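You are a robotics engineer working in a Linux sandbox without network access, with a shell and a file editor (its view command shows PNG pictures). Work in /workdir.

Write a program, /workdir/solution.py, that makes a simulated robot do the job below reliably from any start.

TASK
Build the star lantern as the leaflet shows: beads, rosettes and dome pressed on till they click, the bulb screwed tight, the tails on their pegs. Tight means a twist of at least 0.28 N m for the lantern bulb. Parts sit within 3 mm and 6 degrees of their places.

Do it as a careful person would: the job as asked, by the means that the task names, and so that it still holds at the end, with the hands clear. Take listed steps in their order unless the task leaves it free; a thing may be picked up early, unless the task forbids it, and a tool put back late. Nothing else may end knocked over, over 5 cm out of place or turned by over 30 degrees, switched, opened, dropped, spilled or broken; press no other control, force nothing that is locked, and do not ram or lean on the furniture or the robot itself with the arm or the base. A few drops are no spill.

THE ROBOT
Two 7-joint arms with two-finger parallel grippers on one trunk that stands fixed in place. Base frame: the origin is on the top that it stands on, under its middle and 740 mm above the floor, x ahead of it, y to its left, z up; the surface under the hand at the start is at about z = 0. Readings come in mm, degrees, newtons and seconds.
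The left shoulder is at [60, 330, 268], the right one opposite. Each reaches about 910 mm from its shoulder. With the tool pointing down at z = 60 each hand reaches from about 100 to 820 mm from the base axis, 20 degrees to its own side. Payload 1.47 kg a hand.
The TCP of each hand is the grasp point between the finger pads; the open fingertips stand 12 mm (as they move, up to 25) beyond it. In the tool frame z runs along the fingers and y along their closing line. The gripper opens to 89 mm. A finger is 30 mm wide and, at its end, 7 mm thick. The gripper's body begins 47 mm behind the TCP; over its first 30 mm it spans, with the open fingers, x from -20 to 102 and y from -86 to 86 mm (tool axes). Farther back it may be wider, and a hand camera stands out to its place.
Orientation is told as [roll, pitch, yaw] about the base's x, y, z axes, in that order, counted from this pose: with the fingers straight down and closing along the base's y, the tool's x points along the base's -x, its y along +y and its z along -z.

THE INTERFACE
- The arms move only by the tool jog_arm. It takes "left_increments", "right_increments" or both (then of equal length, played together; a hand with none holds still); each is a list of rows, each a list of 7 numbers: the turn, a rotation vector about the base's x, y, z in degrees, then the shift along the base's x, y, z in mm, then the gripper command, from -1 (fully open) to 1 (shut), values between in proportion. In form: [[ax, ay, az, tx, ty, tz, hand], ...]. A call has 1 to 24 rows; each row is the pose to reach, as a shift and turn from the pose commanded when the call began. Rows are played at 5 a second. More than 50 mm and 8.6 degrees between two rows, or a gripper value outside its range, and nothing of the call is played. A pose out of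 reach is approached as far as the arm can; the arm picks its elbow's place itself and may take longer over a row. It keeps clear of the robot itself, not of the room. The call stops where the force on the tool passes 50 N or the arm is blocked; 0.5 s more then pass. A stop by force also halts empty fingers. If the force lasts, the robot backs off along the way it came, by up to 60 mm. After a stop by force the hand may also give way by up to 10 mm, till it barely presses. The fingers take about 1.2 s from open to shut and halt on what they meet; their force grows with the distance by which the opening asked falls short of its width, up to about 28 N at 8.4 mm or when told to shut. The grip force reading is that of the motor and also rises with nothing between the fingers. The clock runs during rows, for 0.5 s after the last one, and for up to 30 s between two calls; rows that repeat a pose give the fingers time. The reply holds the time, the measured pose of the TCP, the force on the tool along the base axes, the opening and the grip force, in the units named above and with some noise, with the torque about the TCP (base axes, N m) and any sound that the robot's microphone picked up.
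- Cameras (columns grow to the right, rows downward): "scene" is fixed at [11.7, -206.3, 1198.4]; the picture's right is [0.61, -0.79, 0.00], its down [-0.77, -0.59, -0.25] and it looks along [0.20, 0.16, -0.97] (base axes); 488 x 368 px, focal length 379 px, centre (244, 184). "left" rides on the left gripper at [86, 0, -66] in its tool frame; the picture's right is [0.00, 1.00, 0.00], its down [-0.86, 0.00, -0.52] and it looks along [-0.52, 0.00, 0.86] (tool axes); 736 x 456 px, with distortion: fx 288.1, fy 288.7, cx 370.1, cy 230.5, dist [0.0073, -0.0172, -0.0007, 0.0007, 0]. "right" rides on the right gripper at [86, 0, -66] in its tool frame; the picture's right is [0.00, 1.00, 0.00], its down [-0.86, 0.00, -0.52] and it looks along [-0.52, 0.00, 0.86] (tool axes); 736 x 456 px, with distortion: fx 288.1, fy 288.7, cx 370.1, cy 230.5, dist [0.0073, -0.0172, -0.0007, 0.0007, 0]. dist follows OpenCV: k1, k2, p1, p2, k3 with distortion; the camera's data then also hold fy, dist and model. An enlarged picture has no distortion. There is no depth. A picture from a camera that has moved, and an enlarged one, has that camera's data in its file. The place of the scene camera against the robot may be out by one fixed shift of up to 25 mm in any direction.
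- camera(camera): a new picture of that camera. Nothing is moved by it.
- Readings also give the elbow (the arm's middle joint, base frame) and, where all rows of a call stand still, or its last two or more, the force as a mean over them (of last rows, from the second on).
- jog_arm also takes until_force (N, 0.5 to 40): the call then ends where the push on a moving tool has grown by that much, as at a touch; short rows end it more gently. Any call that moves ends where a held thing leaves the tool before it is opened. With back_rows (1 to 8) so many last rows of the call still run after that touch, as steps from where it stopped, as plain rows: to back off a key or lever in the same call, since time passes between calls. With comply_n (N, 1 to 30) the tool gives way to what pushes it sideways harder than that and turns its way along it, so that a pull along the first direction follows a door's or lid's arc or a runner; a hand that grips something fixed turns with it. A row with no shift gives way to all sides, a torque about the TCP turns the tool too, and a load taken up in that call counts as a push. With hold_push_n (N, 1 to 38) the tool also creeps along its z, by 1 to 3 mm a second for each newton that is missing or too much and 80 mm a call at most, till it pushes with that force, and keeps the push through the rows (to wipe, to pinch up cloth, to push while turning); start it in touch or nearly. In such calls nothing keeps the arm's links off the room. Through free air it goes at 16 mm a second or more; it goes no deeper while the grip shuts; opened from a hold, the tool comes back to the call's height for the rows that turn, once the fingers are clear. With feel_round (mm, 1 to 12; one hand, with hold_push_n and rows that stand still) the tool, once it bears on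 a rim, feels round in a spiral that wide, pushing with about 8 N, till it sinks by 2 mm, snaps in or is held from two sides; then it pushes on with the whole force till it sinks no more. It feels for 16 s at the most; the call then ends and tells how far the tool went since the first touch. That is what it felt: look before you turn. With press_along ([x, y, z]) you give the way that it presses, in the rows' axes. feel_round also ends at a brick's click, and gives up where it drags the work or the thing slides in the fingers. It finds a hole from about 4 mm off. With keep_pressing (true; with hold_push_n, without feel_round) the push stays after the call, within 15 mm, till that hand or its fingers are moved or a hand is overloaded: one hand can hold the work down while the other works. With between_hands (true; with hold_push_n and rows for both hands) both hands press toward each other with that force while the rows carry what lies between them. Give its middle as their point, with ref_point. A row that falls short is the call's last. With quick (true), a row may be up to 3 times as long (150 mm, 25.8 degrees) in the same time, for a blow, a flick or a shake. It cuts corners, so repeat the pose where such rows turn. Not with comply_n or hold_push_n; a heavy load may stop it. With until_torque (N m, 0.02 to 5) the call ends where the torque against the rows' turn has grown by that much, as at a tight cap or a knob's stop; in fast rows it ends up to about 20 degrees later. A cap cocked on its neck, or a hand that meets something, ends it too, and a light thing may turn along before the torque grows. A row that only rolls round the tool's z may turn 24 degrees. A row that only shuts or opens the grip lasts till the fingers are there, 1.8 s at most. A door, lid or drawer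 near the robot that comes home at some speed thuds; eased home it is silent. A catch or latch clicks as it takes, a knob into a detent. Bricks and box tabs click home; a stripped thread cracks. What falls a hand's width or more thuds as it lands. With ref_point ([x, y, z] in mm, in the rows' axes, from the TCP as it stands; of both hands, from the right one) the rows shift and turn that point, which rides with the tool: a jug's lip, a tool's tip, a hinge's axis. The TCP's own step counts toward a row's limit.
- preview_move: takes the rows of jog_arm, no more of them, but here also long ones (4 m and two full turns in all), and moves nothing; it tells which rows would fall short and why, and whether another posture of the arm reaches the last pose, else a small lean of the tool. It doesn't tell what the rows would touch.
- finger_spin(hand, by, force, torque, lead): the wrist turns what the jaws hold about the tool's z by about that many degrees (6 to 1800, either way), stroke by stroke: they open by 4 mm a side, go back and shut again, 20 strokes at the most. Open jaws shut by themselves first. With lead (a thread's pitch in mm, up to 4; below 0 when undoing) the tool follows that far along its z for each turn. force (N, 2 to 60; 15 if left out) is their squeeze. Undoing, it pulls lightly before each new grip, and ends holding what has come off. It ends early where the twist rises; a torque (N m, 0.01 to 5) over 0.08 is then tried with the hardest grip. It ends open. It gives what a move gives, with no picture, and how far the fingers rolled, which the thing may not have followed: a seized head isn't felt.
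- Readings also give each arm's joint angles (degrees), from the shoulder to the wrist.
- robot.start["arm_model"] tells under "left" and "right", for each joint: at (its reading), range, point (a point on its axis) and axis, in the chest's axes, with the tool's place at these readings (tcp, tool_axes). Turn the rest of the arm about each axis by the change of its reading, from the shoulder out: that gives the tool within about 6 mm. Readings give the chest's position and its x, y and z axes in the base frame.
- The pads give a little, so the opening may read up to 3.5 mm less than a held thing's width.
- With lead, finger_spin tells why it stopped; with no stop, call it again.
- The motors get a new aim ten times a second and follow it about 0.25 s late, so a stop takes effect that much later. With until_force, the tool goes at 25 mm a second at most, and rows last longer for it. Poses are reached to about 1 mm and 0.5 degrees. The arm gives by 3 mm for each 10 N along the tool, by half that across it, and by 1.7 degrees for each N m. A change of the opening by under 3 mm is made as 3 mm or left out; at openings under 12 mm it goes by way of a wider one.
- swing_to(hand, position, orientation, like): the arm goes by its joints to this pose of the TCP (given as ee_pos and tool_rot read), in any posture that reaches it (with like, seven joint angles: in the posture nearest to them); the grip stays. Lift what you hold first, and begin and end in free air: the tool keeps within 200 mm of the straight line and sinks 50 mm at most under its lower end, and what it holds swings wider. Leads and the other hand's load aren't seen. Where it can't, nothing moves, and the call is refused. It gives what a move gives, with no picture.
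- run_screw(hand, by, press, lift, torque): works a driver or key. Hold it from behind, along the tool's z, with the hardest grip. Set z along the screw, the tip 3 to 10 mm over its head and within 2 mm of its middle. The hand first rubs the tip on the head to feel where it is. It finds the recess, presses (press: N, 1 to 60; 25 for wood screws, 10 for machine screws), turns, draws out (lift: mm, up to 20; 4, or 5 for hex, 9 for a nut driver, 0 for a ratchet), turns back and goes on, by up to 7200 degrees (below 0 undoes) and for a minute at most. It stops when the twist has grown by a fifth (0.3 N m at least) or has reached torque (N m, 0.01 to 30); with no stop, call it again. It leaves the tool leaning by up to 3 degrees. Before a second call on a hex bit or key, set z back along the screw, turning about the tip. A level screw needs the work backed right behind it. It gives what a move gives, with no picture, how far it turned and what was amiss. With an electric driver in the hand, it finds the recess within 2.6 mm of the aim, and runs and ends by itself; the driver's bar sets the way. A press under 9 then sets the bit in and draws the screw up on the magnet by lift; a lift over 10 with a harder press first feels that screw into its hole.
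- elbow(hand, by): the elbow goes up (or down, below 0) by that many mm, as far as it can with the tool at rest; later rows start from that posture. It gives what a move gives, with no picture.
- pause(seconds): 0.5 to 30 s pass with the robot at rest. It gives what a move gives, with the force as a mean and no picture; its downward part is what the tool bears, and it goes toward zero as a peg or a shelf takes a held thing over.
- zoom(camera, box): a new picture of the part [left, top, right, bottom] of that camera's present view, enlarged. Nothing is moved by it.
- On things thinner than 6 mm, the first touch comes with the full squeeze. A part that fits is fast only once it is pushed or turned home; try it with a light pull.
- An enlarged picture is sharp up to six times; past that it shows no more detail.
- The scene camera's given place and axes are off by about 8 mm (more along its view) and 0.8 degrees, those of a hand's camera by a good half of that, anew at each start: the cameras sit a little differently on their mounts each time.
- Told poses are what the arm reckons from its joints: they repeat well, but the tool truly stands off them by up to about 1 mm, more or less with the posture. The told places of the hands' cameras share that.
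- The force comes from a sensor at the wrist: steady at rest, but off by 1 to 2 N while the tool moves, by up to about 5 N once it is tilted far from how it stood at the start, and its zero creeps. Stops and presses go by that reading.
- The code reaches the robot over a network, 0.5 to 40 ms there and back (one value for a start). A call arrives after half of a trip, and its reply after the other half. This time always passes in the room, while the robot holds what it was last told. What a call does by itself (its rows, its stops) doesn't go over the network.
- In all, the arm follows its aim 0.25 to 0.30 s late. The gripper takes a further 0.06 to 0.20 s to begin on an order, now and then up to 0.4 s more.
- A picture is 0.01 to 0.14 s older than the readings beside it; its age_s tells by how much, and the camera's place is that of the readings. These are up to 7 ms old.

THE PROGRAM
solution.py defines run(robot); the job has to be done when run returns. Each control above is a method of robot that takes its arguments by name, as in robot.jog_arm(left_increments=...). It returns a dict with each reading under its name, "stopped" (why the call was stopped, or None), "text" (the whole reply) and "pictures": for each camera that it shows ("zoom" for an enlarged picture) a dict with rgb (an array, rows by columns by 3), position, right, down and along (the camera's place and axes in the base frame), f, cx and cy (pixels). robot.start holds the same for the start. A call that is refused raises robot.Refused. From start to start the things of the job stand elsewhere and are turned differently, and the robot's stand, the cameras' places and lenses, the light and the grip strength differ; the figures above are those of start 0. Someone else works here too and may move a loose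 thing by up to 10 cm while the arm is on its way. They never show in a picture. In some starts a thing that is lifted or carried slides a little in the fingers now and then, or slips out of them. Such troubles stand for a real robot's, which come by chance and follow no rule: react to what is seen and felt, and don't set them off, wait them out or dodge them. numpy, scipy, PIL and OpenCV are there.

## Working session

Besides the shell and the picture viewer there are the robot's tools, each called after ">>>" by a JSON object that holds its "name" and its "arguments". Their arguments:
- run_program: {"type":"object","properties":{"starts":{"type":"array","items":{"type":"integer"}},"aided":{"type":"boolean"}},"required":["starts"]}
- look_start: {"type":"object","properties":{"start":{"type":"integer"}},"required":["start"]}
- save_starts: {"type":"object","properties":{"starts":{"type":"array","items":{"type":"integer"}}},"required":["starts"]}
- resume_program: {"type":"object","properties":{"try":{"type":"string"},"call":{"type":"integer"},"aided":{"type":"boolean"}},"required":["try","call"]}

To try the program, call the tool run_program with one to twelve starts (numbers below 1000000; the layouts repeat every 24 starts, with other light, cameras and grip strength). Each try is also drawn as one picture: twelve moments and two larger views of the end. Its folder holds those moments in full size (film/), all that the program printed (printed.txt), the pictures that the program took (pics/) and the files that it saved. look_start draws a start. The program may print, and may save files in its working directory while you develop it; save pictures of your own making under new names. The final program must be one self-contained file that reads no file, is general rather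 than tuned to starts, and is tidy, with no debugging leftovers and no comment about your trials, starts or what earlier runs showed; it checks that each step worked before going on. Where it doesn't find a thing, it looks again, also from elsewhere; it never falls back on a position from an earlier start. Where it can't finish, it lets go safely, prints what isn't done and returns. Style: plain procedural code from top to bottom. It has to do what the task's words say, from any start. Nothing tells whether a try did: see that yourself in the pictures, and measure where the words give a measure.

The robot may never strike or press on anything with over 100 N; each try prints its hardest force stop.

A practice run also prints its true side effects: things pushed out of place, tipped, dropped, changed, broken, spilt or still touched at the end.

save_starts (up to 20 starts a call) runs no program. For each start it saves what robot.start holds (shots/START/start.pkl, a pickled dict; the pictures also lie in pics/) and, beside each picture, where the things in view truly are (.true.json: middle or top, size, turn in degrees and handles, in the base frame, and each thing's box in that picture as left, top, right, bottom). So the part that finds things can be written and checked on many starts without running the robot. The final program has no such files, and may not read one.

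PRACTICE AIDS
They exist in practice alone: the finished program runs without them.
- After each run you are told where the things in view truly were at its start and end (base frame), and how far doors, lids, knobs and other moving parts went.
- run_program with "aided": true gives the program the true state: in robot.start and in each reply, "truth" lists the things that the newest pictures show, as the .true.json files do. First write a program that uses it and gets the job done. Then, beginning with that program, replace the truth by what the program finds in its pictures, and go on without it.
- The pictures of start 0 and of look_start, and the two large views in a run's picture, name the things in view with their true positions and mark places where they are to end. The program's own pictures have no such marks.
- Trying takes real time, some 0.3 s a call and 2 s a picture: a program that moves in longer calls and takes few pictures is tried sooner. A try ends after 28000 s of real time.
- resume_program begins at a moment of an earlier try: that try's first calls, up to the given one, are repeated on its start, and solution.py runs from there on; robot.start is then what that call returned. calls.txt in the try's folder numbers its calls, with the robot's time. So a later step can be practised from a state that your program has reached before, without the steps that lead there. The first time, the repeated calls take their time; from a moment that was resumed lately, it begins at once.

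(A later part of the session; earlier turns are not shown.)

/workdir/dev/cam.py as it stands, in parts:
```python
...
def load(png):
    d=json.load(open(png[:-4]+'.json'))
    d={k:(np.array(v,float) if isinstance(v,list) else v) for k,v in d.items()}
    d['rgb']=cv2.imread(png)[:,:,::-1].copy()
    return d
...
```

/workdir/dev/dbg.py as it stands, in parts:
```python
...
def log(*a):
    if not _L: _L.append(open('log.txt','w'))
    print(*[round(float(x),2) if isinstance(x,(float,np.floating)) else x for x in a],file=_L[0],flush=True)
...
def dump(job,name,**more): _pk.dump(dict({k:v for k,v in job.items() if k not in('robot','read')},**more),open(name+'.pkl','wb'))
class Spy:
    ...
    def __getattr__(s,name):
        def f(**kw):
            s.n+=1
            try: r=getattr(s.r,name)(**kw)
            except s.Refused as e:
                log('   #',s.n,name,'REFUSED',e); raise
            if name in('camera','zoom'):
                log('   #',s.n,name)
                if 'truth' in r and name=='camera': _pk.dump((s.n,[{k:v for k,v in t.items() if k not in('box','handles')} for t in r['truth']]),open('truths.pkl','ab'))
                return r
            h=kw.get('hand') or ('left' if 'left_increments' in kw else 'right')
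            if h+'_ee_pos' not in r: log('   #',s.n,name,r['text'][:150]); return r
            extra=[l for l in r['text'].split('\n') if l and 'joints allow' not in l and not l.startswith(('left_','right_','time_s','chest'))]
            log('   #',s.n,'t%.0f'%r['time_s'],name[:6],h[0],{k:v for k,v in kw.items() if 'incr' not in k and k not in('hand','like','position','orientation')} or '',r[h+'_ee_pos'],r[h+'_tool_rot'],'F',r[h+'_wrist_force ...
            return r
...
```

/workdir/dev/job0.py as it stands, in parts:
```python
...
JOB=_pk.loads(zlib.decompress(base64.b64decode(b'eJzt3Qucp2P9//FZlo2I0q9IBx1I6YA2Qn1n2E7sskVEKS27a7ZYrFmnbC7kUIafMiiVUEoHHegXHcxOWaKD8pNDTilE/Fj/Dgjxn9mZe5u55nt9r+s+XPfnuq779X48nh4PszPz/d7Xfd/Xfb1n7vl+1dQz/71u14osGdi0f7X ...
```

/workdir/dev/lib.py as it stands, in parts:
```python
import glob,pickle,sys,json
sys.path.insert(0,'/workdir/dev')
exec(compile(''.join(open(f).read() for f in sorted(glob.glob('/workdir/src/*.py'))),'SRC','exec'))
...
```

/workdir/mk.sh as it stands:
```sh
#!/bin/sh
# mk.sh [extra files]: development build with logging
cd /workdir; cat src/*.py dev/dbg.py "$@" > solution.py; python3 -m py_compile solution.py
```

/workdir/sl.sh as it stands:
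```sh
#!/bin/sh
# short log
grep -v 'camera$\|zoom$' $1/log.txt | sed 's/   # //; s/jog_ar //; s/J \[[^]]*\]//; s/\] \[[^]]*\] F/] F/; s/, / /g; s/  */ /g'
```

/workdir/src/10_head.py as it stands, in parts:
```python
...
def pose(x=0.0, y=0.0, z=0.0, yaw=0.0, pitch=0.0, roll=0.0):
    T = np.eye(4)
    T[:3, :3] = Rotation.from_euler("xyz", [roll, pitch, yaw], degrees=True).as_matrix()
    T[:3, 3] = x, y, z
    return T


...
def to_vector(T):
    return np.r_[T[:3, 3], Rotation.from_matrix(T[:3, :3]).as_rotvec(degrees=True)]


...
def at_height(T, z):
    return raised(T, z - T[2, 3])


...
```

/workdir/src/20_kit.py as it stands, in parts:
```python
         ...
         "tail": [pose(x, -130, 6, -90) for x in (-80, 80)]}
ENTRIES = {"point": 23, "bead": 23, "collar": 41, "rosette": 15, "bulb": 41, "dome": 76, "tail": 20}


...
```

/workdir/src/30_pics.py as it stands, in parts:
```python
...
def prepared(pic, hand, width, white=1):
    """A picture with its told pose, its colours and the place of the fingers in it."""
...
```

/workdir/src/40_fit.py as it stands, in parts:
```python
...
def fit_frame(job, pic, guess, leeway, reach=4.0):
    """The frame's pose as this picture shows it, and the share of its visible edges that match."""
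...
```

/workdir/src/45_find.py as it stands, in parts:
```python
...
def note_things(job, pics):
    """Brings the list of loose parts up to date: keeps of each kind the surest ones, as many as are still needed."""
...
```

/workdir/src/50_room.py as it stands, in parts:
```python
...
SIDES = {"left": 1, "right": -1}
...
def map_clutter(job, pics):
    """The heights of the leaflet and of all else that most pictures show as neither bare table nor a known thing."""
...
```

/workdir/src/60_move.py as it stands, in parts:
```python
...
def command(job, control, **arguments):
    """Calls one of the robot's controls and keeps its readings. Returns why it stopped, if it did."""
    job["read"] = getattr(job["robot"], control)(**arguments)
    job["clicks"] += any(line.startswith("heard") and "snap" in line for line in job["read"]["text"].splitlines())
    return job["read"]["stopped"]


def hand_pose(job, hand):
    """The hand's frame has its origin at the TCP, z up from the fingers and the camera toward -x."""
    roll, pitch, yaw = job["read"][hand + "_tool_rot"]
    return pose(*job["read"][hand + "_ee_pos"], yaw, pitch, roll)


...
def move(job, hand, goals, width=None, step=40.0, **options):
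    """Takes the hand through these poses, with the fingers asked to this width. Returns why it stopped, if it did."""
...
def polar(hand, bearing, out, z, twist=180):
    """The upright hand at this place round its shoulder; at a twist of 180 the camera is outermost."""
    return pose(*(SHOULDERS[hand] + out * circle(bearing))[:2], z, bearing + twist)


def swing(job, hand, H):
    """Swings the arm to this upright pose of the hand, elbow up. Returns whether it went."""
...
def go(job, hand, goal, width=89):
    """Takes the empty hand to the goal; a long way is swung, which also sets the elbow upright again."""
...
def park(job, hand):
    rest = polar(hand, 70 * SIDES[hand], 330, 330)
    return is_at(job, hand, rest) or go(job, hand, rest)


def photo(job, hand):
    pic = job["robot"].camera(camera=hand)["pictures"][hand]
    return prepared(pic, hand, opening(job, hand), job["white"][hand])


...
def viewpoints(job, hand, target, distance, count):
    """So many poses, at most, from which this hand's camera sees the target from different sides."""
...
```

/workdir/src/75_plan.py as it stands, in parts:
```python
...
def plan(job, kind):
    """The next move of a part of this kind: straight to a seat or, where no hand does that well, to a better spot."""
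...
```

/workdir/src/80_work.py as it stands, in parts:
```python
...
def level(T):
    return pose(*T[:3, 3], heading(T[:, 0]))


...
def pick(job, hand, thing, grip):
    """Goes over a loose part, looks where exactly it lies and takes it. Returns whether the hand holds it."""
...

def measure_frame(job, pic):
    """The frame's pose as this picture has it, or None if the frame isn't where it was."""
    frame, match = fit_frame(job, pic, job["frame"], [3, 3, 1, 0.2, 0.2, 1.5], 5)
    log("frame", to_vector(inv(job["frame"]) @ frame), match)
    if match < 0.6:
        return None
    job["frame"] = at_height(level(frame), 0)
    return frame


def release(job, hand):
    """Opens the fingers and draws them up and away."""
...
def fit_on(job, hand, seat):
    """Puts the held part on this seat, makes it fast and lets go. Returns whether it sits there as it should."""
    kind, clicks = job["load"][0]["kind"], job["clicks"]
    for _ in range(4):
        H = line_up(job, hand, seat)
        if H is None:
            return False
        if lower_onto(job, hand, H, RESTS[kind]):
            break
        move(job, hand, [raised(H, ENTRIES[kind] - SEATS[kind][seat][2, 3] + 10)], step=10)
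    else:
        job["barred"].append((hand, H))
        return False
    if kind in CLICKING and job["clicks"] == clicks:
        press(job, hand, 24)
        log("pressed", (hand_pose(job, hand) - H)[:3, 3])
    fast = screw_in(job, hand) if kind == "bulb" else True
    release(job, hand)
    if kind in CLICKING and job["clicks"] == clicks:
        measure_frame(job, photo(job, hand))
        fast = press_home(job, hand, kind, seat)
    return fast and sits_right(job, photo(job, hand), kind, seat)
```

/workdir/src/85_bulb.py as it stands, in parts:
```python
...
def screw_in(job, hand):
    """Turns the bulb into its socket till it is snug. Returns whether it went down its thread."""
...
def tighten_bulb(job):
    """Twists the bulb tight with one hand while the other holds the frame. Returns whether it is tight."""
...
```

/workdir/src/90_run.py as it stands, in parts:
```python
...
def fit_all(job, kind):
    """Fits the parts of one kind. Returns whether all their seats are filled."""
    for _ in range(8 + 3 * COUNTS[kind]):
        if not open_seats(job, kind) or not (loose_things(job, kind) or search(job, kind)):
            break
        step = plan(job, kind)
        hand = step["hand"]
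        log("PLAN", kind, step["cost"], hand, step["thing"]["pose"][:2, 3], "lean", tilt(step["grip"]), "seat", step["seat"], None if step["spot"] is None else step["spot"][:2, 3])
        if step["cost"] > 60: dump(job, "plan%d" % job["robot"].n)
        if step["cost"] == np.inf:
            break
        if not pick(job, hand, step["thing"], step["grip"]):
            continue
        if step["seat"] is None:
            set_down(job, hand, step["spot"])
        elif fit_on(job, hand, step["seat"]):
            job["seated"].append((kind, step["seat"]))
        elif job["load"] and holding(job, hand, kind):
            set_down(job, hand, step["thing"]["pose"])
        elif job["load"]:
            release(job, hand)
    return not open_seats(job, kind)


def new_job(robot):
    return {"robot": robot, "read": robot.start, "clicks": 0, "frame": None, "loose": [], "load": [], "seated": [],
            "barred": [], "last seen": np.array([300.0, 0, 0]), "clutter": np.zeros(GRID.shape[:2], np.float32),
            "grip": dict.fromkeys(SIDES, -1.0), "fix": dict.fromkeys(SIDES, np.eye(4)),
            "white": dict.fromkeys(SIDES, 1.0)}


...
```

```bash
cd /workdir && python3 - <<'EOF'
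def sub(f,a,b,n=1):
    s=open(f).read(); assert a in s,(f,a); open(f,'w').write(s.replace(a,b,n))
sub('src/20_kit.py','''"dome": 76, "tail": 20}
''','''"dome": 73, "tail": 20}
# How far over its seat a part may rest once it is on its peg, before it is pressed or screwed home.
RESTS = {"point": 2.5, "bead": 3.5, "collar": 2.5, "rosette": 3.5, "bulb": 10.5, "dome": 4, "tail": 2.5}
''')
EOF
cat > dev/sub.py <<'EOF'
def sub(f,a,b,n=1):
    f=f if '/' in f else __import__('glob').glob('/workdir/src/'+f+'*')[0]
    s=open(f).read(); assert a in s,(f,a); assert n!=1 or s.count(a)==1,(f,a,s.count(a)); open(f,'w').write(s.replace(a,b))
def func(f,name,text):
    """replace a top-level function"""
    import re
    f=__import__('glob').glob('/workdir/src/'+f+'*')[0]; s=open(f).read()
    a=s.index('def '+name+'('); b=s.index('\n\n\n',a)+3
    open(f,'w').write(s[:a]+(text.strip('\n')+'\n\n\n' if text else '')+s[b:])
EOF
cat > dev/mkjob.py <<'EOF'
from lib import *
# mkjob.py DUMP.pkl OUT.py : embeds a dumped job in a dev file
job=pickle.load(open(sys.argv[1],'rb')); pics=job.pop('pics',None); job.pop('call',None)
if 'things' in job:
    pics=[prepared(p,p['hand'],p['width'],job['white'][p['hand']]) for p in pics]
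    job.pop('things'); job.update(loose=[],load=[],seated=[],barred=[]); note_things(job,pics); job["clutter"] = map_clutter(job, pics)
import zlib,base64
open(sys.argv[2],'w').write('import zlib,base64\nJOB=_pk.loads(zlib.decompress(base64.b64decode(%r)))\n'%base64.b64encode(zlib.compress(pickle.dumps(dict(job,clutter=np.round(job['clutter']))))))
EOF
python3 dev/mkjob.py runs/013_start0/survey.pkl dev/job0.py
cat > dev/xc.py <<'EOF'
def begin(robot):
    job=new_job(Spy(robot)); job.update(JOB)
    for hand in SIDES: move(job, hand, [at_height(hand_pose(job, hand), 360)], 89)
    for hand in sorted(SIDES, key=lambda hand: -SIDES[hand] * hand_pose(job, hand)[1, 3]): swing(job, hand, polar(hand, 70*SIDES[hand], 330, 330))
    return job
def resume(robot):
    job=new_job(Spy(robot)); job.update(JOB); return job
def still(job,h,n=3,dz=0,turn=0,**kw):
    command(job,'jog_arm',**{h+'_increments':[[0,0,turn,0,0,dz,job['grip'][h]]]*n},**kw); return job['read'][h+'_wrist_force'][2]
EOF
cat > dev/x6.py <<'EOF'
def run(robot):
    job=begin(robot)
    for kind in ('collar','bulb','dome','tail'):
        print(kind,fit_all(job,kind))
        dump(job,'after_'+kind,call=job['robot'].n)
        if kind=='bulb': print(tighten_bulb(job))
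    for hand in SIDES: park(job,hand)
EOF
python3 - <<'EOF'
import sys; sys.path.insert(0,'/workdir/dev')
from sub import *
sub('/workdir/dev/dbg.py',"""'w',r[h+'_width']""","""'Tz',r[h+'_wrist_torque'][2],'w',r[h+'_width']""")
sub('/workdir/dev/dbg.py',""".replace('the force on the tool changed by as much as was asked','FORCE')""",""".replace('the force on the tool changed by as much as was asked','FORCE').replace("; the commanded pose now lies on the row's line as far along as the tool got",'').replace(' (right hand)','').replace(' (left hand)','')""")
EOF
./mk.sh dev/job0.py dev/xc.py dev/x6.py
```

```text
(no output)
```

>>> {"name": "run_program", "arguments": {"starts": [0], "aided": true}}

```text
start 0: the program ran to its end; ended at 820 s after 480 calls; force stops 0; side effects: none; picture: runs/018_start0/film.png
truly, at the start (base frame, mm): lantern frame middle [292.0, -186.0, 21.0], turned -176.0 degrees; red star point middle [293.0, 285.0, 10.0], turned 176.0 degrees; red star point middle [165.0, 95.0, 10.0], turned -32.0 degrees; red star point middle [163.0, 252.0, 10.0], turned 74.0 degrees; red star point middle [186.0, 392.0, 10.0], turned -111.0 degrees; red star point middle [346.0, 34.0, 10.0], turned 43.0 degrees; blue collar middle [422.0, 202.0, 9.0], turned -9.0 degrees; pink lantern tail middle [555.0, 305.0, 7.0], turned -52.0 degrees; pink lantern tail middle [424.0, 336.0, 7.0], turned 166.0 degrees; yellow bead middle [470.0, -463.0, 9.0], turned -60.0 degrees; green rosette middle [176.0, -474.0, 9.0], turned -47.0 degrees; yellow bead middle [315.0, -455.0, 9.0], turned 168.0 degrees; green rosette middle [300.0, -387.0, 9.0], turned 127.0 degrees; yellow bead middle [246.0, -375.0, 9.0], turned 176.0 degrees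; green rosette middle [117.0, -491.0, 9.0], turned -170.0 degrees; yellow bead middle [213.0, -550.0, 9.0], turned -78.0 degrees
truly, at the end (base frame, mm): lantern frame middle [293.0, -187.0, 21.0], turned 179.0 degrees; red star point middle [293.0, 285.0, 10.0], turned 176.0 degrees; red star point middle [165.0, 95.0, 10.0], turned -32.0 degrees; red star point middle [163.0, 252.0, 10.0], turned 74.0 degrees; red star point middle [186.0, 392.0, 10.0], turned -111.0 degrees; red star point middle [346.0, 34.0, 10.0], turned 43.0 degrees; blue collar middle [293.0, -191.0, 23.0], turned -50.0 degrees; pink lantern tail middle [555.0, 305.0, 7.0], turned -52.0 degrees; pink lantern tail middle [431.0, 336.0, 7.0], turned 167.0 degrees; yellow bead middle [470.0, -463.0, 9.0], turned -60.0 degrees; green rosette middle [176.0, -474.0, 9.0], turned -47.0 degrees; yellow bead middle [315.0, -455.0, 9.0], turned 168.0 degrees; green rosette middle [300.0, -387.0, 9.0], turned 127.0 degrees; yellow bead middle [246.0, -375.0, 9.0], turned 176.0 degrees; green rosette middle [117.0, -491.0, 9.0], turned -170.0 degrees; yellow bead middle [213.0, -550.0, 9.0], turned -78.0 degrees
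collar True
bulb False
False
dome False
tail False
```

```bash
cd /workdir; ./sl.sh runs/018_start0 | cut -c1-220 | sed -n '1,52p'; grep -v '#' runs/018_start0/log.txt | grep -A8 'PLAN dome' | head -24;  grep -v '#' runs/018_start0/log.txt | grep -A4 'PLAN tail' | head -16
```

```text
1 t1 l [463.2 17.2 360.9] F [-0.2 0.2 0.0] Tz -0.01 w 88.8 0.0 
2 t2 r [108.9 -727.9 359.8] F [0.0 -0.1 0.1] Tz -0.01 w 88.8 0.2 
3 t5 swing_ r [172.9 -639.9 330.4] F [0.1 -0.3 0.3] Tz 0.0 w 88.8 0.1 
4 t8 swing_ l [172.5 640.6 329.8] F [-0.1 0.1 -0.1] Tz 0.0 w 88.8 0.0 
PLAN collar 3.45 left [421.32 202.69] lean 0.0 seat 0 None
5 t11 swing_ l [421.2 202.4 189.7] F [-0.1 0.2 0.2] Tz 0.0 w 88.8 0.0 
6 t13 l [420.9 203.1 98.1] F [0.1 0.4 0.0] Tz 0.0 w 64.0 0.1 
check collar [-0.23 -0.76 0. -0. -0. 0. ] 1.0 0.84
8 t15 l [421.5 201.9 52.4] F [-0.3 0.3 0.1] Tz -0.01 w 64.0 0.0 
9 t17 l {'until_force': 6} [420.6 202.2 27.9] F [-0.1 0.1 0.1] Tz -0.01 w 64.0 0.0 
10 t19 l [420.5 202.2 27.8] F [-0.2 0.1 0.0] Tz -0.01 w 0.0 21.1 
11 t21 l [420.5 202.2 27.7] F [-0.1 0.2 0.0] Tz -0.01 w 63.6 0.1 
12 t23 l [420.6 202.2 98.5] F [-0.1 0.2 -0.2] Tz -0.01 w 63.6 0.0 
PLAN collar 3.56 left [421.1 201.93] lean 0.0 seat 0 None
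13 t25 l [421.5 202.0 97.6] F [-0.2 0.2 -0.2] Tz 0.0 w 63.6 0.1 
check collar [-0. -0. -0. 0. 0. 0.] 0.0 0.13
15 t29 l [426.3 219.9 185.1] F [0.1 0.2 0.1] Tz 0.0 w 88.4 0.0 
17 t33 l [402.3 207.0 185.0] F [0.1 0.2 0.1] Tz 0.0 w 88.4 0.0 
19 t37 l [415.9 183.5 184.6] F [0.0 0.2 0.1] Tz 0.0 w 88.4 0.0 
PLAN collar 3.45 left [355.05 166.92] lean 0.0 seat 0 None
21 t41 swing_ l [354.5 167.3 189.8] F [-0.5 0.2 0.1] Tz 0.0 w 88.4 0.0 
22 t44 l [355.5 167.0 98.2] F [0.0 0.2 0.0] Tz -0.01 w 63.6 0.1 
check collar [-0.07 0.33 0. -0. 0. -0. ] 0.99 0.84
24 t45 l [355.0 167.3 52.5] F [-0.1 0.2 0.2] Tz -0.01 w 63.6 0.1 
25 t47 l {'until_force': 6} [355.0 167.2 27.4] F [-0.1 0.2 0.2] Tz 0.0 w 63.6 0.0 
26 t49 l [354.9 167.3 27.8] F [-0.2 0.1 0.6] Tz 0.0 w 50.8 26.9 
27 t53 l [293.0 -190.3 79.2] F [0.0 0.1 -0.4] Tz 0.0 w 50.8 27.2 
held collar [-0.69 0.21 0.84] tilt 0.3 0.93
frame [ 0.14 0.13 0.01 0.01 0. -0.02] 0.96
30 t54 l [292.1 -189.3 73.1] F [0.1 0.5 -0.4] Tz 0.0 w 50.8 27.4 
31 t57 l {'until_force': 4} [293.3 -189.7 41.5] F [0.0 0.6 0.6] Tz 0.01 w 50.8 26.7 stopped in row 13: FORCE; the commanded pose now lies on the row's line as far along as the tool got
touch [ 0.8 -0.57 -0.03]
32 t59 l [293.3 -189.7 41.4] F [0.2 0.5 0.1] Tz 0.0 w 62.8 0.0 
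33 t60 l [292.9 -189.6 101.4] F [0.0 0.5 -0.1] Tz -0.01 w 62.8 0.1 
frame [ 0.04 0.08 0.46 0. -0. 0.01] 0.92
sits collar 0 [-0.6 0.6 -0. 0. -0. -0. ] 0.91 0.81
PLAN bulb 0.52 right [ 355.95 -395.9 ] lean 0.0 seat 0 None
35 t63 l [244.6 -80.6 189.7] F [0.0 0.2 0.2] Tz -0.01 w 88.8 0.1 
36 t66 swing_ l [172.5 640.7 329.6] F [0.0 0.3 -0.1] Tz 0.0 w 88.8 0.1 
37 t68 swing_ r [356.3 -395.6 189.7] F [-0.3 0.0 -0.3] Tz 0.02 w 88.8 0.0 
38 t70 r [355.8 -395.7 114.0] F [0.1 0.1 0.2] Tz 0.01 w 41.2 0.1 
check bulb [-0.28 -2.56 0. -0. -0. -0. ] 0.93 0.74
40 t71 r [354.8 -399.0 82.6] F [-0.6 0.0 -0.2] Tz 0.0 w 41.2 0.2 
41 t74 r {'until_force': 6} [356.1 -398.6 43.6] F [-0.1 -0.1 0.1] Tz 0.01 w 41.2 0.1 
42 t75 r [356.0 -398.7 43.6] F [-0.1 0.1 0.3] Tz 0.0 w 26.8 28.0 
43 t78 r [292.8 -190.1 94.5] F [-0.2 -0.5 0.0] Tz 0.01 w 26.8 27.5 
held bulb [0.54 0.72 0.9 ] tilt 0.29 0.89
frame [-0.09 0.17 0.96 0.01 0.07 -0.07] 0.99
46 t79 r [293.0 -188.9 90.3] F [-0.3 0.1 -0.1] Tz 0.0 w 26.8 27.9 
47 t81 r {'until_force': 4} [293.0 -188.7 76.8] F [0.6 0.1 0.6] Tz 0.0 w 26.8 28.3 stopped in row 7: FORCE; the commanded pose now lies on the row's line as far along as the tool got
touch [0.18 0.48 7.58]
48 t143 finger r {'by': 1000 'force': 15 'torque': 0.07 'lead': 3} [292.1 -187.7 71.1] F [-0.3 -0.2 0.2] Tz 0.0 w 40.8 0.1 fingers rolled: 870.0 | strokes: 7 | stopped: the twist at the wrist rose to the torque asked for
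PLAN dome 0.52 right [ 533.37 -526.51] lean 0.0 seat 0 None
check dome [-1.24 -0.93  0.   -0.   -0.    0.  ] 0.92 0.86
held dome [0.45 0.68 0.74] tilt 0.79 0.93
frame [-0.3   0.49  0.47 -0.02  0.06  0.5 ] 0.38
held dome [-0.39  0.06  0.45] tilt 0.24 0.92
PLAN dome 0.49 right [ 533.19 -526.96] lean 0.0 seat 0 None
check dome [ 0.22  0.03  0.   -0.   -0.   -0.  ] 0.82 0.86
held dome [-0.29  0.82  0.73] tilt 0.98 0.96
frame [-0.66  0.76  0.5  -0.01  0.03  0.4 ] 0.38
held dome [-0.25  0.13  0.37] tilt 0.25 0.89
PLAN dome 0.49 right [ 533.43 -527.2 ] lean 0.0 seat 0 None
check dome [-0.27  0.58  0.   -0.   -0.   -0.  ] 0.87 0.86
held dome [-0.41  0.54  0.3 ] tilt 0.48 0.92
frame [-0.48  0.53  0.62 -0.01  0.05  0.37] 0.37
held dome [-0.86  0.05  0.31] tilt 0.6 0.89
PLAN dome 0.49 right [ 534.1  -527.99] lean 0.0 seat 0 None
check dome [-0.55  0.84  0.   -0.   -0.    0.  ] 0.89 0.86
held dome [-0.11  0.76  1.57] tilt 0.81 0.96
frame [-0.41  0.74  0.81 -0.04  0.02  0.38] 0.38
held dome [-0.86  0.09  0.01] tilt 0.25 0.9
PLAN dome 0.49 right [ 534.81 -528.98] lean 0.0 seat 0 None
check dome [-0.1  0.5  0.  -0.  -0.   0. ] 0.94 0.86
held dome [-0.08  0.49  0.89] tilt 0.95 0.97
frame [-0.01  0.42  0.62 -0.04  0.1   1.02] 0.38
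PLAN tail 2.91 left [459.19 327.36] lean 0.0 seat 0 None
check tail [-0.14 -0.09  0.    0.   -0.   -0.23] 0.89 0.96
held tail [-0.65  0.42  0.9 ] tilt 0.19 0.91
frame [-0.44  0.49  0.06 -0.01  0.01  0.86] 0.37
held tail [-0.21 -0.13  1.03] tilt 0.33 0.71
PLAN tail 2.91 left [459.32 327.46] lean 0.0 seat 0 None
check tail [ 0.79 -0.44  0.    0.   -0.    0.4 ] 0.92 0.95
held tail [-0.75  0.19  0.26] tilt 0.71 0.88
frame [-0.72  0.3   0.26 -0.04 -0.04  0.75] 0.37
held tail [-0.57  0.02  0.41] tilt 0.13 0.67
PLAN tail 2.91 left [460.09 327.96] lean 0.0 seat 0 None
check tail [ 0.75  0.29  0.    0.   -0.    0.33] 0.87 0.95
held tail [-0.55  0.23  0.9 ] tilt 0.82 0.89
frame [-0.81  0.67  0.15 -0.02 -0.02  0.75] 0.35
held tail [-0.13  0.14  0.81] tilt 0.68 0.69
PLAN tail 2.91 left [460.26 328.26] lean 0.0 seat 0 None
```

View /workdir/runs/018_start0/film.png

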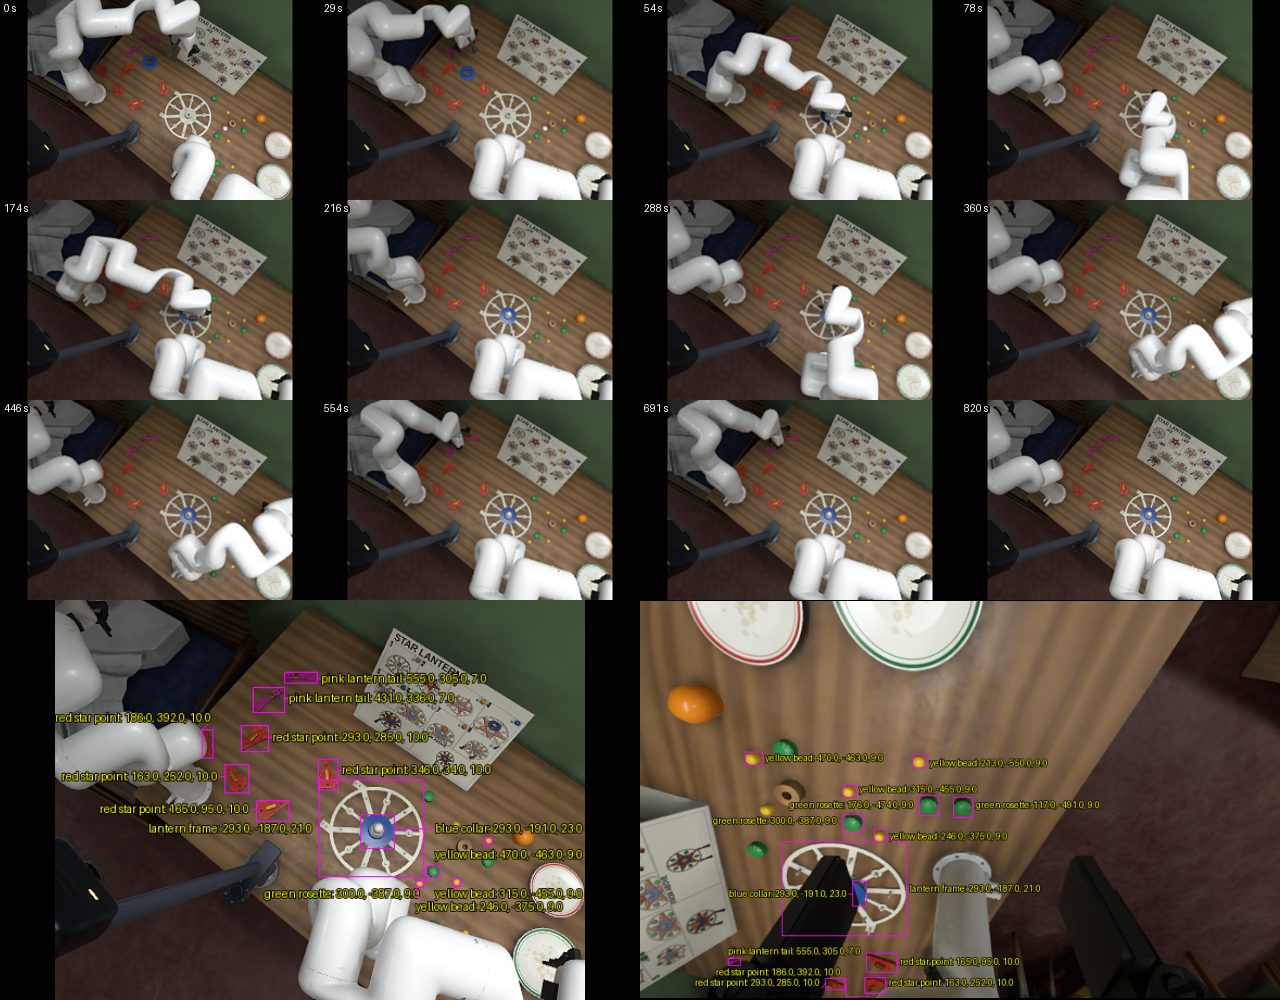

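```bash
cd /workdir && ./sl.sh runs/018_start0 | cut -c1-200 | sed -n '53,92p'; sed -n '48,52p' runs/018_start0/calls.txt | cut -c1-150
```

```text
49 t144 r [292.1 -187.7 71.1] F [0.0 -0.2 0.2] Tz 0.01 w 52.8 0.1 
50 t146 r [291.4 -187.8 130.7] F [-0.2 0.0 0.0] Tz 0.01 w 52.8 0.1 
frame [ 0.84 -1.89 0.66 -0.03 0.01 0.82] 0.39
52 t148 r [294.4 -185.6 190.3] F [-0.2 0.0 -0.2] Tz 0.0 w 88.8 0.0 
53 t150 swing_ r [281.7 -171.3 189.5] F [-0.2 -0.3 0.3] Tz 0.01 w 88.8 0.2 
55 t154 r [274.2 -197.3 185.1] F [-0.1 0.0 0.3] Tz 0.0 w 88.8 0.0 
57 t157 swing_ r [300.3 -204.5 190.2] F [-0.2 -0.3 0.1] Tz 0.0 w 88.8 0.0 
59 t160 swing_ r [172.6 -640.5 330.0] F [0.1 -0.1 0.1] Tz 0.0 w 88.8 0.1 
60 t164 swing_ l [255.9 -74.6 189.3] F [0.3 -0.1 0.1] Tz 0.0 w 88.8 0.0 
61 t166 l [308.9 -178.0 185.5] F [0.3 0.2 0.1] Tz -0.01 w 88.8 0.0 
63 t170 l [281.7 -171.6 185.5] F [0.1 0.1 0.3] Tz 0.0 w 88.8 0.1 
65 t174 l [273.8 -197.6 184.9] F [0.0 0.3 0.2] Tz -0.01 w 88.8 0.0 
PLAN bulb 10.74 right [ 222.98 -214.54] lean 7.0 seat None [ 470. -150.]
67 t177 l [229.9 -86.2 190.2] F [0.2 0.2 0.4] Tz -0.01 w 88.8 0.0 
68 t181 swing_ l [172.5 640.2 329.8] F [0.2 0.1 0.0] Tz -0.01 w 88.8 0.2 
69 t184 swing_ r [250.9 -198.2 189.8] F [0.0 -0.4 0.1] Tz 0.0 w 88.8 0.1 
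70 t186 r [225.3 -213.6 115.3] F [-0.1 -0.3 -0.1] Tz 0.0 w 41.2 0.0 
check bulb [ -4.56 -16.03 0. -0. -0. 0. ] 0.27 0.03
PLAN bulb 47.77 right [ 218.86 -680.03] lean 36.0 seat None [410. 10.]
72 t189 r [251.6 -198.8 189.9] F [0.0 0.1 0.1] Tz 0.01 w 41.2 0.0 
73 t192 swing_ r [107.6 -568.4 189.7] F [0.1 -0.1 0.1] Tz 0.01 w 41.2 0.1 
74 t195 r [210.2 -672.0 117.0] F [-0.4 0.5 1.2] Tz 0.0 w 41.2 0.0 
check bulb [ 2.61 -5.1 0. 0. -0. 0. ] 0.17 0.33
76 t198 r [108.9 -568.6 190.0] F [-0.1 0.1 -0.1] Tz 0.0 w 88.8 0.1 
77 t201 swing_ r [236.1 -670.5 190.3] F [0.0 0.0 0.3] Tz 0.0 w 88.8 0.0 
79 t205 r [209.1 -663.3 185.1] F [-0.1 -0.2 0.1] Tz 0.0 w 88.8 0.0 
81 t209 r [202.3 -689.8 185.2] F [-0.1 -0.2 0.2] Tz 0.0 w 88.8 0.0 
83 t212 swing_ r [172.7 -640.1 330.2] F [-0.1 -0.1 -0.2] Tz 0.0 w 88.8 0.1 
84 t215 l [59.8 780.4 329.6] F [0.1 0.3 0.1] Tz 0.0 w 88.8 0.1 
86 t216 swing_ l [379.6 647.4 330.0] F [0.2 0.7 0.2] Tz 0.0 w 88.8 0.0 
88 t219 swing_ l [509.5 330.7 329.8] F [-0.1 0.4 0.2] Tz -0.01 w 88.8 0.0 
90 t220 swing_ l [377.2 11.8 329.4] F [-0.2 0.2 0.2] Tz -0.01 w 88.8 0.1 
92 t224 swing_ l [173.4 639.7 330.5] F [0.2 0.4 0.2] Tz 0.0 w 88.8 0.1 
93 t227 r [59.6 -779.7 329.2] F [-0.1 -0.2 0.0] Tz 0.01 w 88.8 0.1 
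95 t228 swing_ r [379.4 -647.3 329.5] F [-0.1 0.2 -0.1] Tz 0.01 w 88.8 0.0 
97 t230 swing_ r [510.4 -328.9 329.8] F [0.1 -0.1 0.3] Tz 0.01 w 88.8 0.0 
99 t232 swing_ r [379.1 -12.8 330.2] F [-0.1 0.1 0.1] Tz 0.01 w 88.8 0.1 
PLAN bulb 2576.88 right [ -4.03 -299.37] lean 44.0 seat None [410. 10.]
101 t242 swing_ r [43.0 -105.7 189.8] F [-0.1 -0.3 0.1] Tz 0.01 w 88.8 0.2 
102 t245 r [2.3 -275.3 360.4] F [-0.2 -0.3 0.7] Tz 0.02 w 41.2 0.0 right hand out of reach approached as far as the arm can: row 12 (row 12: the arm would meet the robot's body; short by 9.0 mm and 0.
48 143.0 s finger_spin
49 144.5 s jog_arm
50 145.9 s jog_arm
51 145.9 s camera
52 148.3 s jog_arm
```

```bash
cd /workdir && python3 - <<'EOF'
import sys; sys.path.insert(0,'/workdir/dev')
from sub import *
func('80','measure_frame','''
def measure_frame(job, pic):
    """The frame's pose as this picture has it, or None if the frame isn't about where it was."""
    for turn in (0, 4, -4, 8, -8, 12, -12):
        frame, match = fit_frame(job, pic, job["frame"] @ pose(yaw=turn), [4, 4, 1, 0.2, 0.2, 2], 5 + abs(turn) / 4)
        log("frame", to_vector(inv(job["frame"]) @ frame), match)
        if match > 0.7:
            job["frame"] = at_height(level(frame), 0)
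            return frame
    return None
''')
func('85','screw_in','''
def start_thread(job, hand):
    """Gives the bulb its first turn, after which it stands in the socket by itself. Returns whether it ran freely."""
    stopped = command(job, "finger_spin", hand=hand, by=400, force=15, torque=0.07, lead=3)
    return not stopped and "twist" not in job["read"]["text"]
''')
sub('80','screw_in(job','start_thread(job')
sub('/workdir/dev/dbg.py',""".replace("; the commanded pose now lies on the row's line as far along as the tool got",'')""",""".split("; the commanded pose")[0]""")
sub('/workdir/dev/dbg.py',"""extra=[l for l""","""extra=[l.split('; the commanded pose')[0] for l""")
sub('90','''        if step["cost"] == np.inf:
            break
''','''        if step["cost"] > 500:
            job["loose"] = [thing for thing in job["loose"] if thing is not step["thing"]]
            continue
''')
EOF
python3 dev/mkjob.py runs/018_start0/after_collar.pkl dev/jobr.py
cat > dev/x6.py <<'EOF'
def run(robot):
    job=resume(robot)
    for kind in ('bulb','dome','tail','tail'):
        step=plan(job,kind); log('PLAN',kind,step['cost'])
        ok=pick(job,step['hand'],step['thing'],step['grip']) and fit_on(job,step['hand'],step['seat'])
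        print(kind,ok)
        if job['load']: return
        job['seated'].append((kind,step['seat']))
        dump(job,'after_'+kind,call=job['robot'].n)
        if kind=='bulb':
            print(tighten_bulb(job)); dump(job,'after_tight',call=job['robot'].n)
    go(job,'right',viewpoints(job,'right',job['frame'][:3,3],230,1)[0]); photo(job,'right')
EOF
./mk.sh dev/jobr.py dev/xc.py dev/x6.py
```

```text
(no output)
```

>>> {"name": "resume_program", "arguments": {"try": "018_start0", "call": 33, "aided": true}}

```text
start 0: the program ran to its end; ended at 278 s after 95 calls; force stops 0; side effects: none; picture: runs/019_start0/film.png
truly, at the start (base frame, mm): lantern frame middle [292.0, -186.0, 21.0], turned -176.0 degrees; red star point middle [293.0, 285.0, 10.0], turned 176.0 degrees; red star point middle [165.0, 95.0, 10.0], turned -32.0 degrees; red star point middle [163.0, 252.0, 10.0], turned 74.0 degrees; red star point middle [186.0, 392.0, 10.0], turned -111.0 degrees; red star point middle [346.0, 34.0, 10.0], turned 43.0 degrees; blue collar middle [422.0, 202.0, 9.0], turned -9.0 degrees; pink lantern tail middle [555.0, 305.0, 7.0], turned -52.0 degrees; pink lantern tail middle [424.0, 336.0, 7.0], turned 166.0 degrees; yellow bead middle [470.0, -463.0, 9.0], turned -60.0 degrees; green rosette middle [176.0, -474.0, 9.0], turned -47.0 degrees; yellow bead middle [315.0, -455.0, 9.0], turned 168.0 degrees; green rosette middle [300.0, -387.0, 9.0], turned 127.0 degrees; yellow bead middle [246.0, -375.0, 9.0], turned 176.0 degrees; green rosette middle [117.0, -491.0, 9.0], turned -170.0 degrees; yellow bead middle [213.0, -550.0, 9.0], turned -78.0 degrees
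truly, at the end (base frame, mm): lantern frame middle [295.0, -184.0, 21.0], turned -177.0 degrees; red star point middle [293.0, 285.0, 10.0], turned 176.0 degrees; red star point middle [165.0, 95.0, 10.0], turned -32.0 degrees; red star point middle [163.0, 252.0, 10.0], turned 74.0 degrees; red star point middle [340.0, 48.0, 10.0], turned 43.0 degrees; blue collar middle [296.0, -188.0, 23.0], turned -46.0 degrees; pink lantern tail middle [364.0, -17.0, 14.0], turned 94.0 degrees; pink lantern tail middle [206.0, -26.0, 11.0], turned 93.0 degrees; yellow bead middle [470.0, -463.0, 9.0], turned -60.0 degrees; green rosette middle [176.0, -474.0, 9.0], turned -47.0 degrees; yellow bead middle [315.0, -455.0, 9.0], turned 168.0 degrees; green rosette middle [300.0, -387.0, 9.0], turned 127.0 degrees; yellow bead middle [246.0, -375.0, 9.0], turned 176.0 degrees; green rosette middle [117.0, -491.0, 9.0], turned -170.0 degrees; yellow bead middle [213.0, -550.0, 9.0], turned -78.0 degrees; green rosette middle [420.0, -495.0, 9.0], turned -171.0 degrees
bulb False
False
dome True
tail True
tail True
```

```bash
cd /workdir; ./sl.sh runs/019_start0 | cut -c1-250 | sed -n '12,200p' | grep -v 'swing_'
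```

```text
frame [-0.18 -0.36 0.87 -0.02 0.06 -0.07] 0.98
12 t80 r [294.9 -188.3 91.7] F [-0.3 -0.2 0.2] Tz 0.01 w 26.8 28.2 
13 t82 r {'until_force': 4} [293.8 -188.1 80.5] F [0.1 0.0 -0.1] Tz 0.01 w 26.8 27.7 stopped in row 6: FORCE
touch [-0.58 0.06 10. ]
14 t110 finger r {'by': 400 'force': 15 'torque': 0.07 'lead': 3} [294.9 -188.8 77.0] F [-0.1 0.1 0.0] Tz 0.01 w 40.8 0.1 fingers rolled: 400.0 | strokes: 4
15 t112 r [294.8 -188.8 77.0] F [-0.2 0.1 0.0] Tz 0.01 w 52.8 0.1 
16 t113 r [294.4 -188.6 137.6] F [-0.3 -0.1 -0.2] Tz 0.0 w 52.8 0.0 
frame [-0.89 -0.6 0.75 -0.09 -0. -0.88] 0.99
sits bulb 0 [ 3.84 -1.68 -0. -0. 0. -0. ] 0.64 0.6
18 t116 r [293.7 -189.4 118.6] F [-0.1 0.0 0.0] Tz 0.0 w 41.6 0.1 
hold 13.27
20 t122 l [330.7 -49.1 62.2] F [0.1 0.2 0.3] Tz 0.0 w 0.0 22.8 
21 t125 l {'until_force': 4} [330.2 -50.0 29.4] F [0.3 0.2 0.8] Tz 0.0 w 0.0 22.5 stopped in row 10: FORCE
22 t126 l [330.6 -50.4 29.2] F [-1.9 2.6 12.8] Tz -0.02 w 0.0 22.4 
frame [-0.59 1.14 0.59 -0.03 0.06 -0.16] 0.96
24 t129 r {'until_force': 8} [294.5 -190.2 69.2] F [-0.2 -0.4 -0.2] Tz 0.01 w 41.6 0.0 
25 t138 finger r {'by': 200 'force': 28 'torque': 0.36 'lead': 3} [294.6 -190.6 68.6] F [0.0 -0.1 0.2] Tz 0.01 w 39.2 0.1 fingers rolled: 200.0 | strokes: 2
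26 t140 r [294.6 -190.6 68.6] F [-0.2 0.2 0.3] Tz 0.01 w 42.4 0.2 
27 t141 r [294.0 -190.7 118.7] F [-0.1 -0.1 -0.2] Tz 0.0 w 42.4 0.0 
frame [-0.56 0.55 0.44 -0.19 0.17 -0.07] 0.95
29 t142 l [329.8 -49.8 53.2] F [0.4 0.3 0.2] Tz -0.03 w 0.0 22.9 
30 t144 l [361.8 70.6 190.3] F [0.4 0.4 0.1] Tz 0.0 w 88.4 0.1 
PLAN dome 3.68
32 t149 r [293.7 -191.5 189.3] F [-0.2 0.1 0.1] Tz 0.0 w 65.2 0.1 
34 t155 r [533.7 -526.7 106.7] F [-0.2 0.0 0.5] Tz 0.01 w 65.2 0.1 
check dome [-1.94 -0.16 0. -0. -0. 0. ] 0.89 0.86
36 t156 r [531.7 -526.7 85.5] F [-0.3 0.1 0.3] Tz 0.01 w 65.2 0.0 
37 t159 r {'until_force': 6} [531.7 -527.7 36.2] F [0.0 -0.4 0.1] Tz 0.0 w 65.2 0.0 
38 t161 r [531.9 -527.3 36.4] F [0.2 -0.2 0.1] Tz 0.0 w 50.8 27.4 
39 t165 r [294.6 -190.7 119.0] F [-0.2 -0.5 -0.3] Tz 0.0 w 50.8 26.9 
held dome [-0.16 0.79 0.98] tilt 0.7 0.93
frame [ 0.54 0.15 0.73 -0.02 0.06 0.06] 0.99
42 t166 r [294.4 -189.9 114.2] F [0.1 -0.3 -0.1] Tz 0.0 w 50.8 27.1 
43 t170 r {'until_force': 4} [294.3 -190.2 70.4] F [0.1 -0.5 1.4] Tz 0.0 w 50.8 27.3 stopped in row 18: FORCE
touch [ 0.53 -0.04 1.35]
44 t174 r {'until_force': 24} [294.7 -190.0 66.1] F [-4.2 -1.1 19.5] Tz -0.02 w 50.8 27.8 heard: snap
pressed [ 0.93 0.16 -2.95]
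45 t175 r [295.0 -189.7 66.0] F [-0.1 -0.3 0.2] Tz 0.01 w 62.4 0.1 
46 t177 r [291.8 -192.0 117.7] F [-0.2 -0.2 -0.1] Tz 0.0 w 62.4 0.0 
frame [-0.55 -0.56 0.64 -0.03 0.08 0.01] 0.97
sits dome 0 [ 0.36 0.12 0. -0. 0. -0. ] 0.91 0.73
PLAN tail 4.2
48 t179 r [291.8 -191.4 190.0] F [-0.2 -0.2 -0.2] Tz 0.0 w 88.4 0.0 
51 t187 l [537.7 331.5 96.8] F [0.3 0.1 0.3] Tz 0.0 w 34.4 0.1 
check tail [-0.23 -1.66 0. 0. 0. -1.5 ] 0.87 0.98
53 t189 l [534.7 331.6 50.5] F [0.1 0.2 0.4] Tz 0.0 w 34.4 0.1 
54 t191 l {'until_force': 6} [534.8 331.7 27.2] F [0.1 0.5 0.1] Tz 0.0 w 34.4 0.1 
55 t193 l [534.6 331.6 27.3] F [0.4 0.4 0.2] Tz -0.01 w 20.0 27.7 
56 t198 l [407.0 32.6 58.9] F [0.2 0.4 0.3] Tz 0.0 w 20.0 27.8 
57 t200 l [367.6 -52.1 56.3] F [0.1 0.4 -0.2] Tz -0.01 w 20.0 28.1 
held tail [-0.57 -0.11 1.26] tilt 1.38 0.81
frame [ 0.25 0.59 0.69 0.1 -0.03 -0.1 ] 0.94
60 t201 l [366.9 -53.1 51.7] F [0.2 0.2 -0.1] Tz -0.01 w 20.0 27.5 
61 t203 l {'until_force': 4} [367.2 -53.2 45.4] F [0.2 0.6 0.6] Tz -0.02 w 20.0 28.0 stopped in row 4: FORCE
touch [ 0.02 -0.06 13.22]
62 t204 l {'until_force': 8} [367.3 -53.8 35.1] F [0.0 0.6 1.0] Tz -0.01 w 20.0 27.9 stopped in row 7: FORCE
touch [ 0.12 -0.66 2.92]
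63 t222 l {'hold_push_n': 9 'feel_round': 3} [364.4 -55.7 34.9] F [0.6 -1.5 8.0] Tz 0.0 w 20.0 28.1 the left tool went since the first touch: [-3.1 -1.2 -0.2]
felt [-2.78 -2.56 2.72]
64 t223 l [365.9 -49.8 51.2] F [0.0 0.2 0.0] Tz -0.01 w 20.0 27.7 
65 t224 l [367.3 -52.7 56.3] F [-0.1 0.3 0.1] Tz 0.0 w 20.0 28.2 
held tail [-0.27 0.1 0.27] tilt 6.72 0.98
frame [ 0.52 -1.75 0.73 0.13 -0. 1.26] 0.95
68 t226 l [362.7 -47.2 54.6] F [0.2 0.0 0.2] Tz 0.0 w 20.0 27.8 
held tail [ 0.12 -0.22 -0.1 ] tilt 0.95 0.9
frame [-0.01 -0.07 0.95 0.13 0.01 0.06] 0.93
71 t227 l [364.0 -46.8 51.0] F [0.0 0.3 0.4] Tz -0.01 w 20.0 27.2 
72 t228 l {'until_force': 4} [364.0 -46.9 44.6] F [0.1 0.2 -0.1] Tz 0.0 w 20.0 28.3 stopped in row 5: FORCE
touch [ 0.83 -0.17 12.96]
73 t230 l {'until_force': 8} [363.4 -47.3 34.3] F [0.2 0.6 1.1] Tz -0.01 w 20.0 27.3 stopped in row 7: FORCE
touch [ 0.23 -0.57 2.66]
74 t247 l {'hold_push_n': 9 'feel_round': 3} [367.1 -48.7 34.0] F [0.0 3.4 7.9] Tz 0.0 w 20.0 27.9 the left tool went since the first touch: [2.5 -0.6 0.0]
felt [ 3.93 -1.97 2.36]
75 t249 l [367.1 -48.5 34.1] F [-0.2 0.2 0.2] Tz -0.01 w 31.6 0.1 
76 t250 l [364.7 -49.1 90.8] F [0.0 0.4 0.2] Tz -0.01 w 31.6 0.0 
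frame [-1.33 -0.37 0.65 0.12 0.02 -1. ] 0.94
sits tail 0 [-2.01 0.4 -0. -0. -0. 0.77] 0.91 0.98
PLAN tail 5.35
78 t252 l [352.9 -11.2 189.7] F [-0.1 0.5 0.0] Tz 0.0 w 34.8 0.2 
80 t258 l [452.6 330.4 98.4] F [0.0 0.3 0.3] Tz -0.01 w 34.8 0.1 
check tail [-0.37 0.36 0. 0. -0. 1.73] 0.92 0.96
82 t260 l [453.0 328.5 51.7] F [0.0 0.3 0.1] Tz -0.01 w 34.8 0.0 
83 t262 l {'until_force': 6} [453.9 329.1 28.5] F [0.0 0.6 0.4] Tz -0.02 w 34.8 0.0 
84 t263 l [453.8 329.1 28.5] F [0.0 0.5 0.4] Tz -0.02 w 20.0 28.1 
85 t268 l [206.8 -56.6 58.0] F [-0.1 0.6 0.4] Tz -0.01 w 20.0 27.9 
held tail [-0.23 0.29 0.49] tilt 0.64 0.8
frame [ 0.06 -0.63 0.27 -0.01 0.01 0.02] 0.97
88 t269 l [207.0 -57.0 53.7] F [-0.2 0.4 -0.2] Tz 0.0 w 20.0 27.7 
89 t271 l {'until_force': 4} [207.6 -57.1 34.7] F [-0.2 0.4 0.5] Tz -0.01 w 20.0 27.9 stopped in row 9: FORCE
touch [ 0.36 -0.7 0.52]
90 t272 l [207.7 -57.1 34.7] F [0.0 0.3 0.3] Tz -0.01 w 31.6 0.1 
91 t274 l [207.6 -57.2 94.5] F [-0.3 0.1 0.3] Tz 0.0 w 31.6 0.0 
frame [ 0.09 -0.06 0.64 -0.03 0.04 -0.03] 0.97
sits tail 1 [-0.36 -0.2 0. 0. -0. 0.25] 0.6 0.89
94 t278 r [271.5 -201.5 156.3] F [0.0 -0.3 0.3] Tz 0.01 w 88.4 0.0 
```

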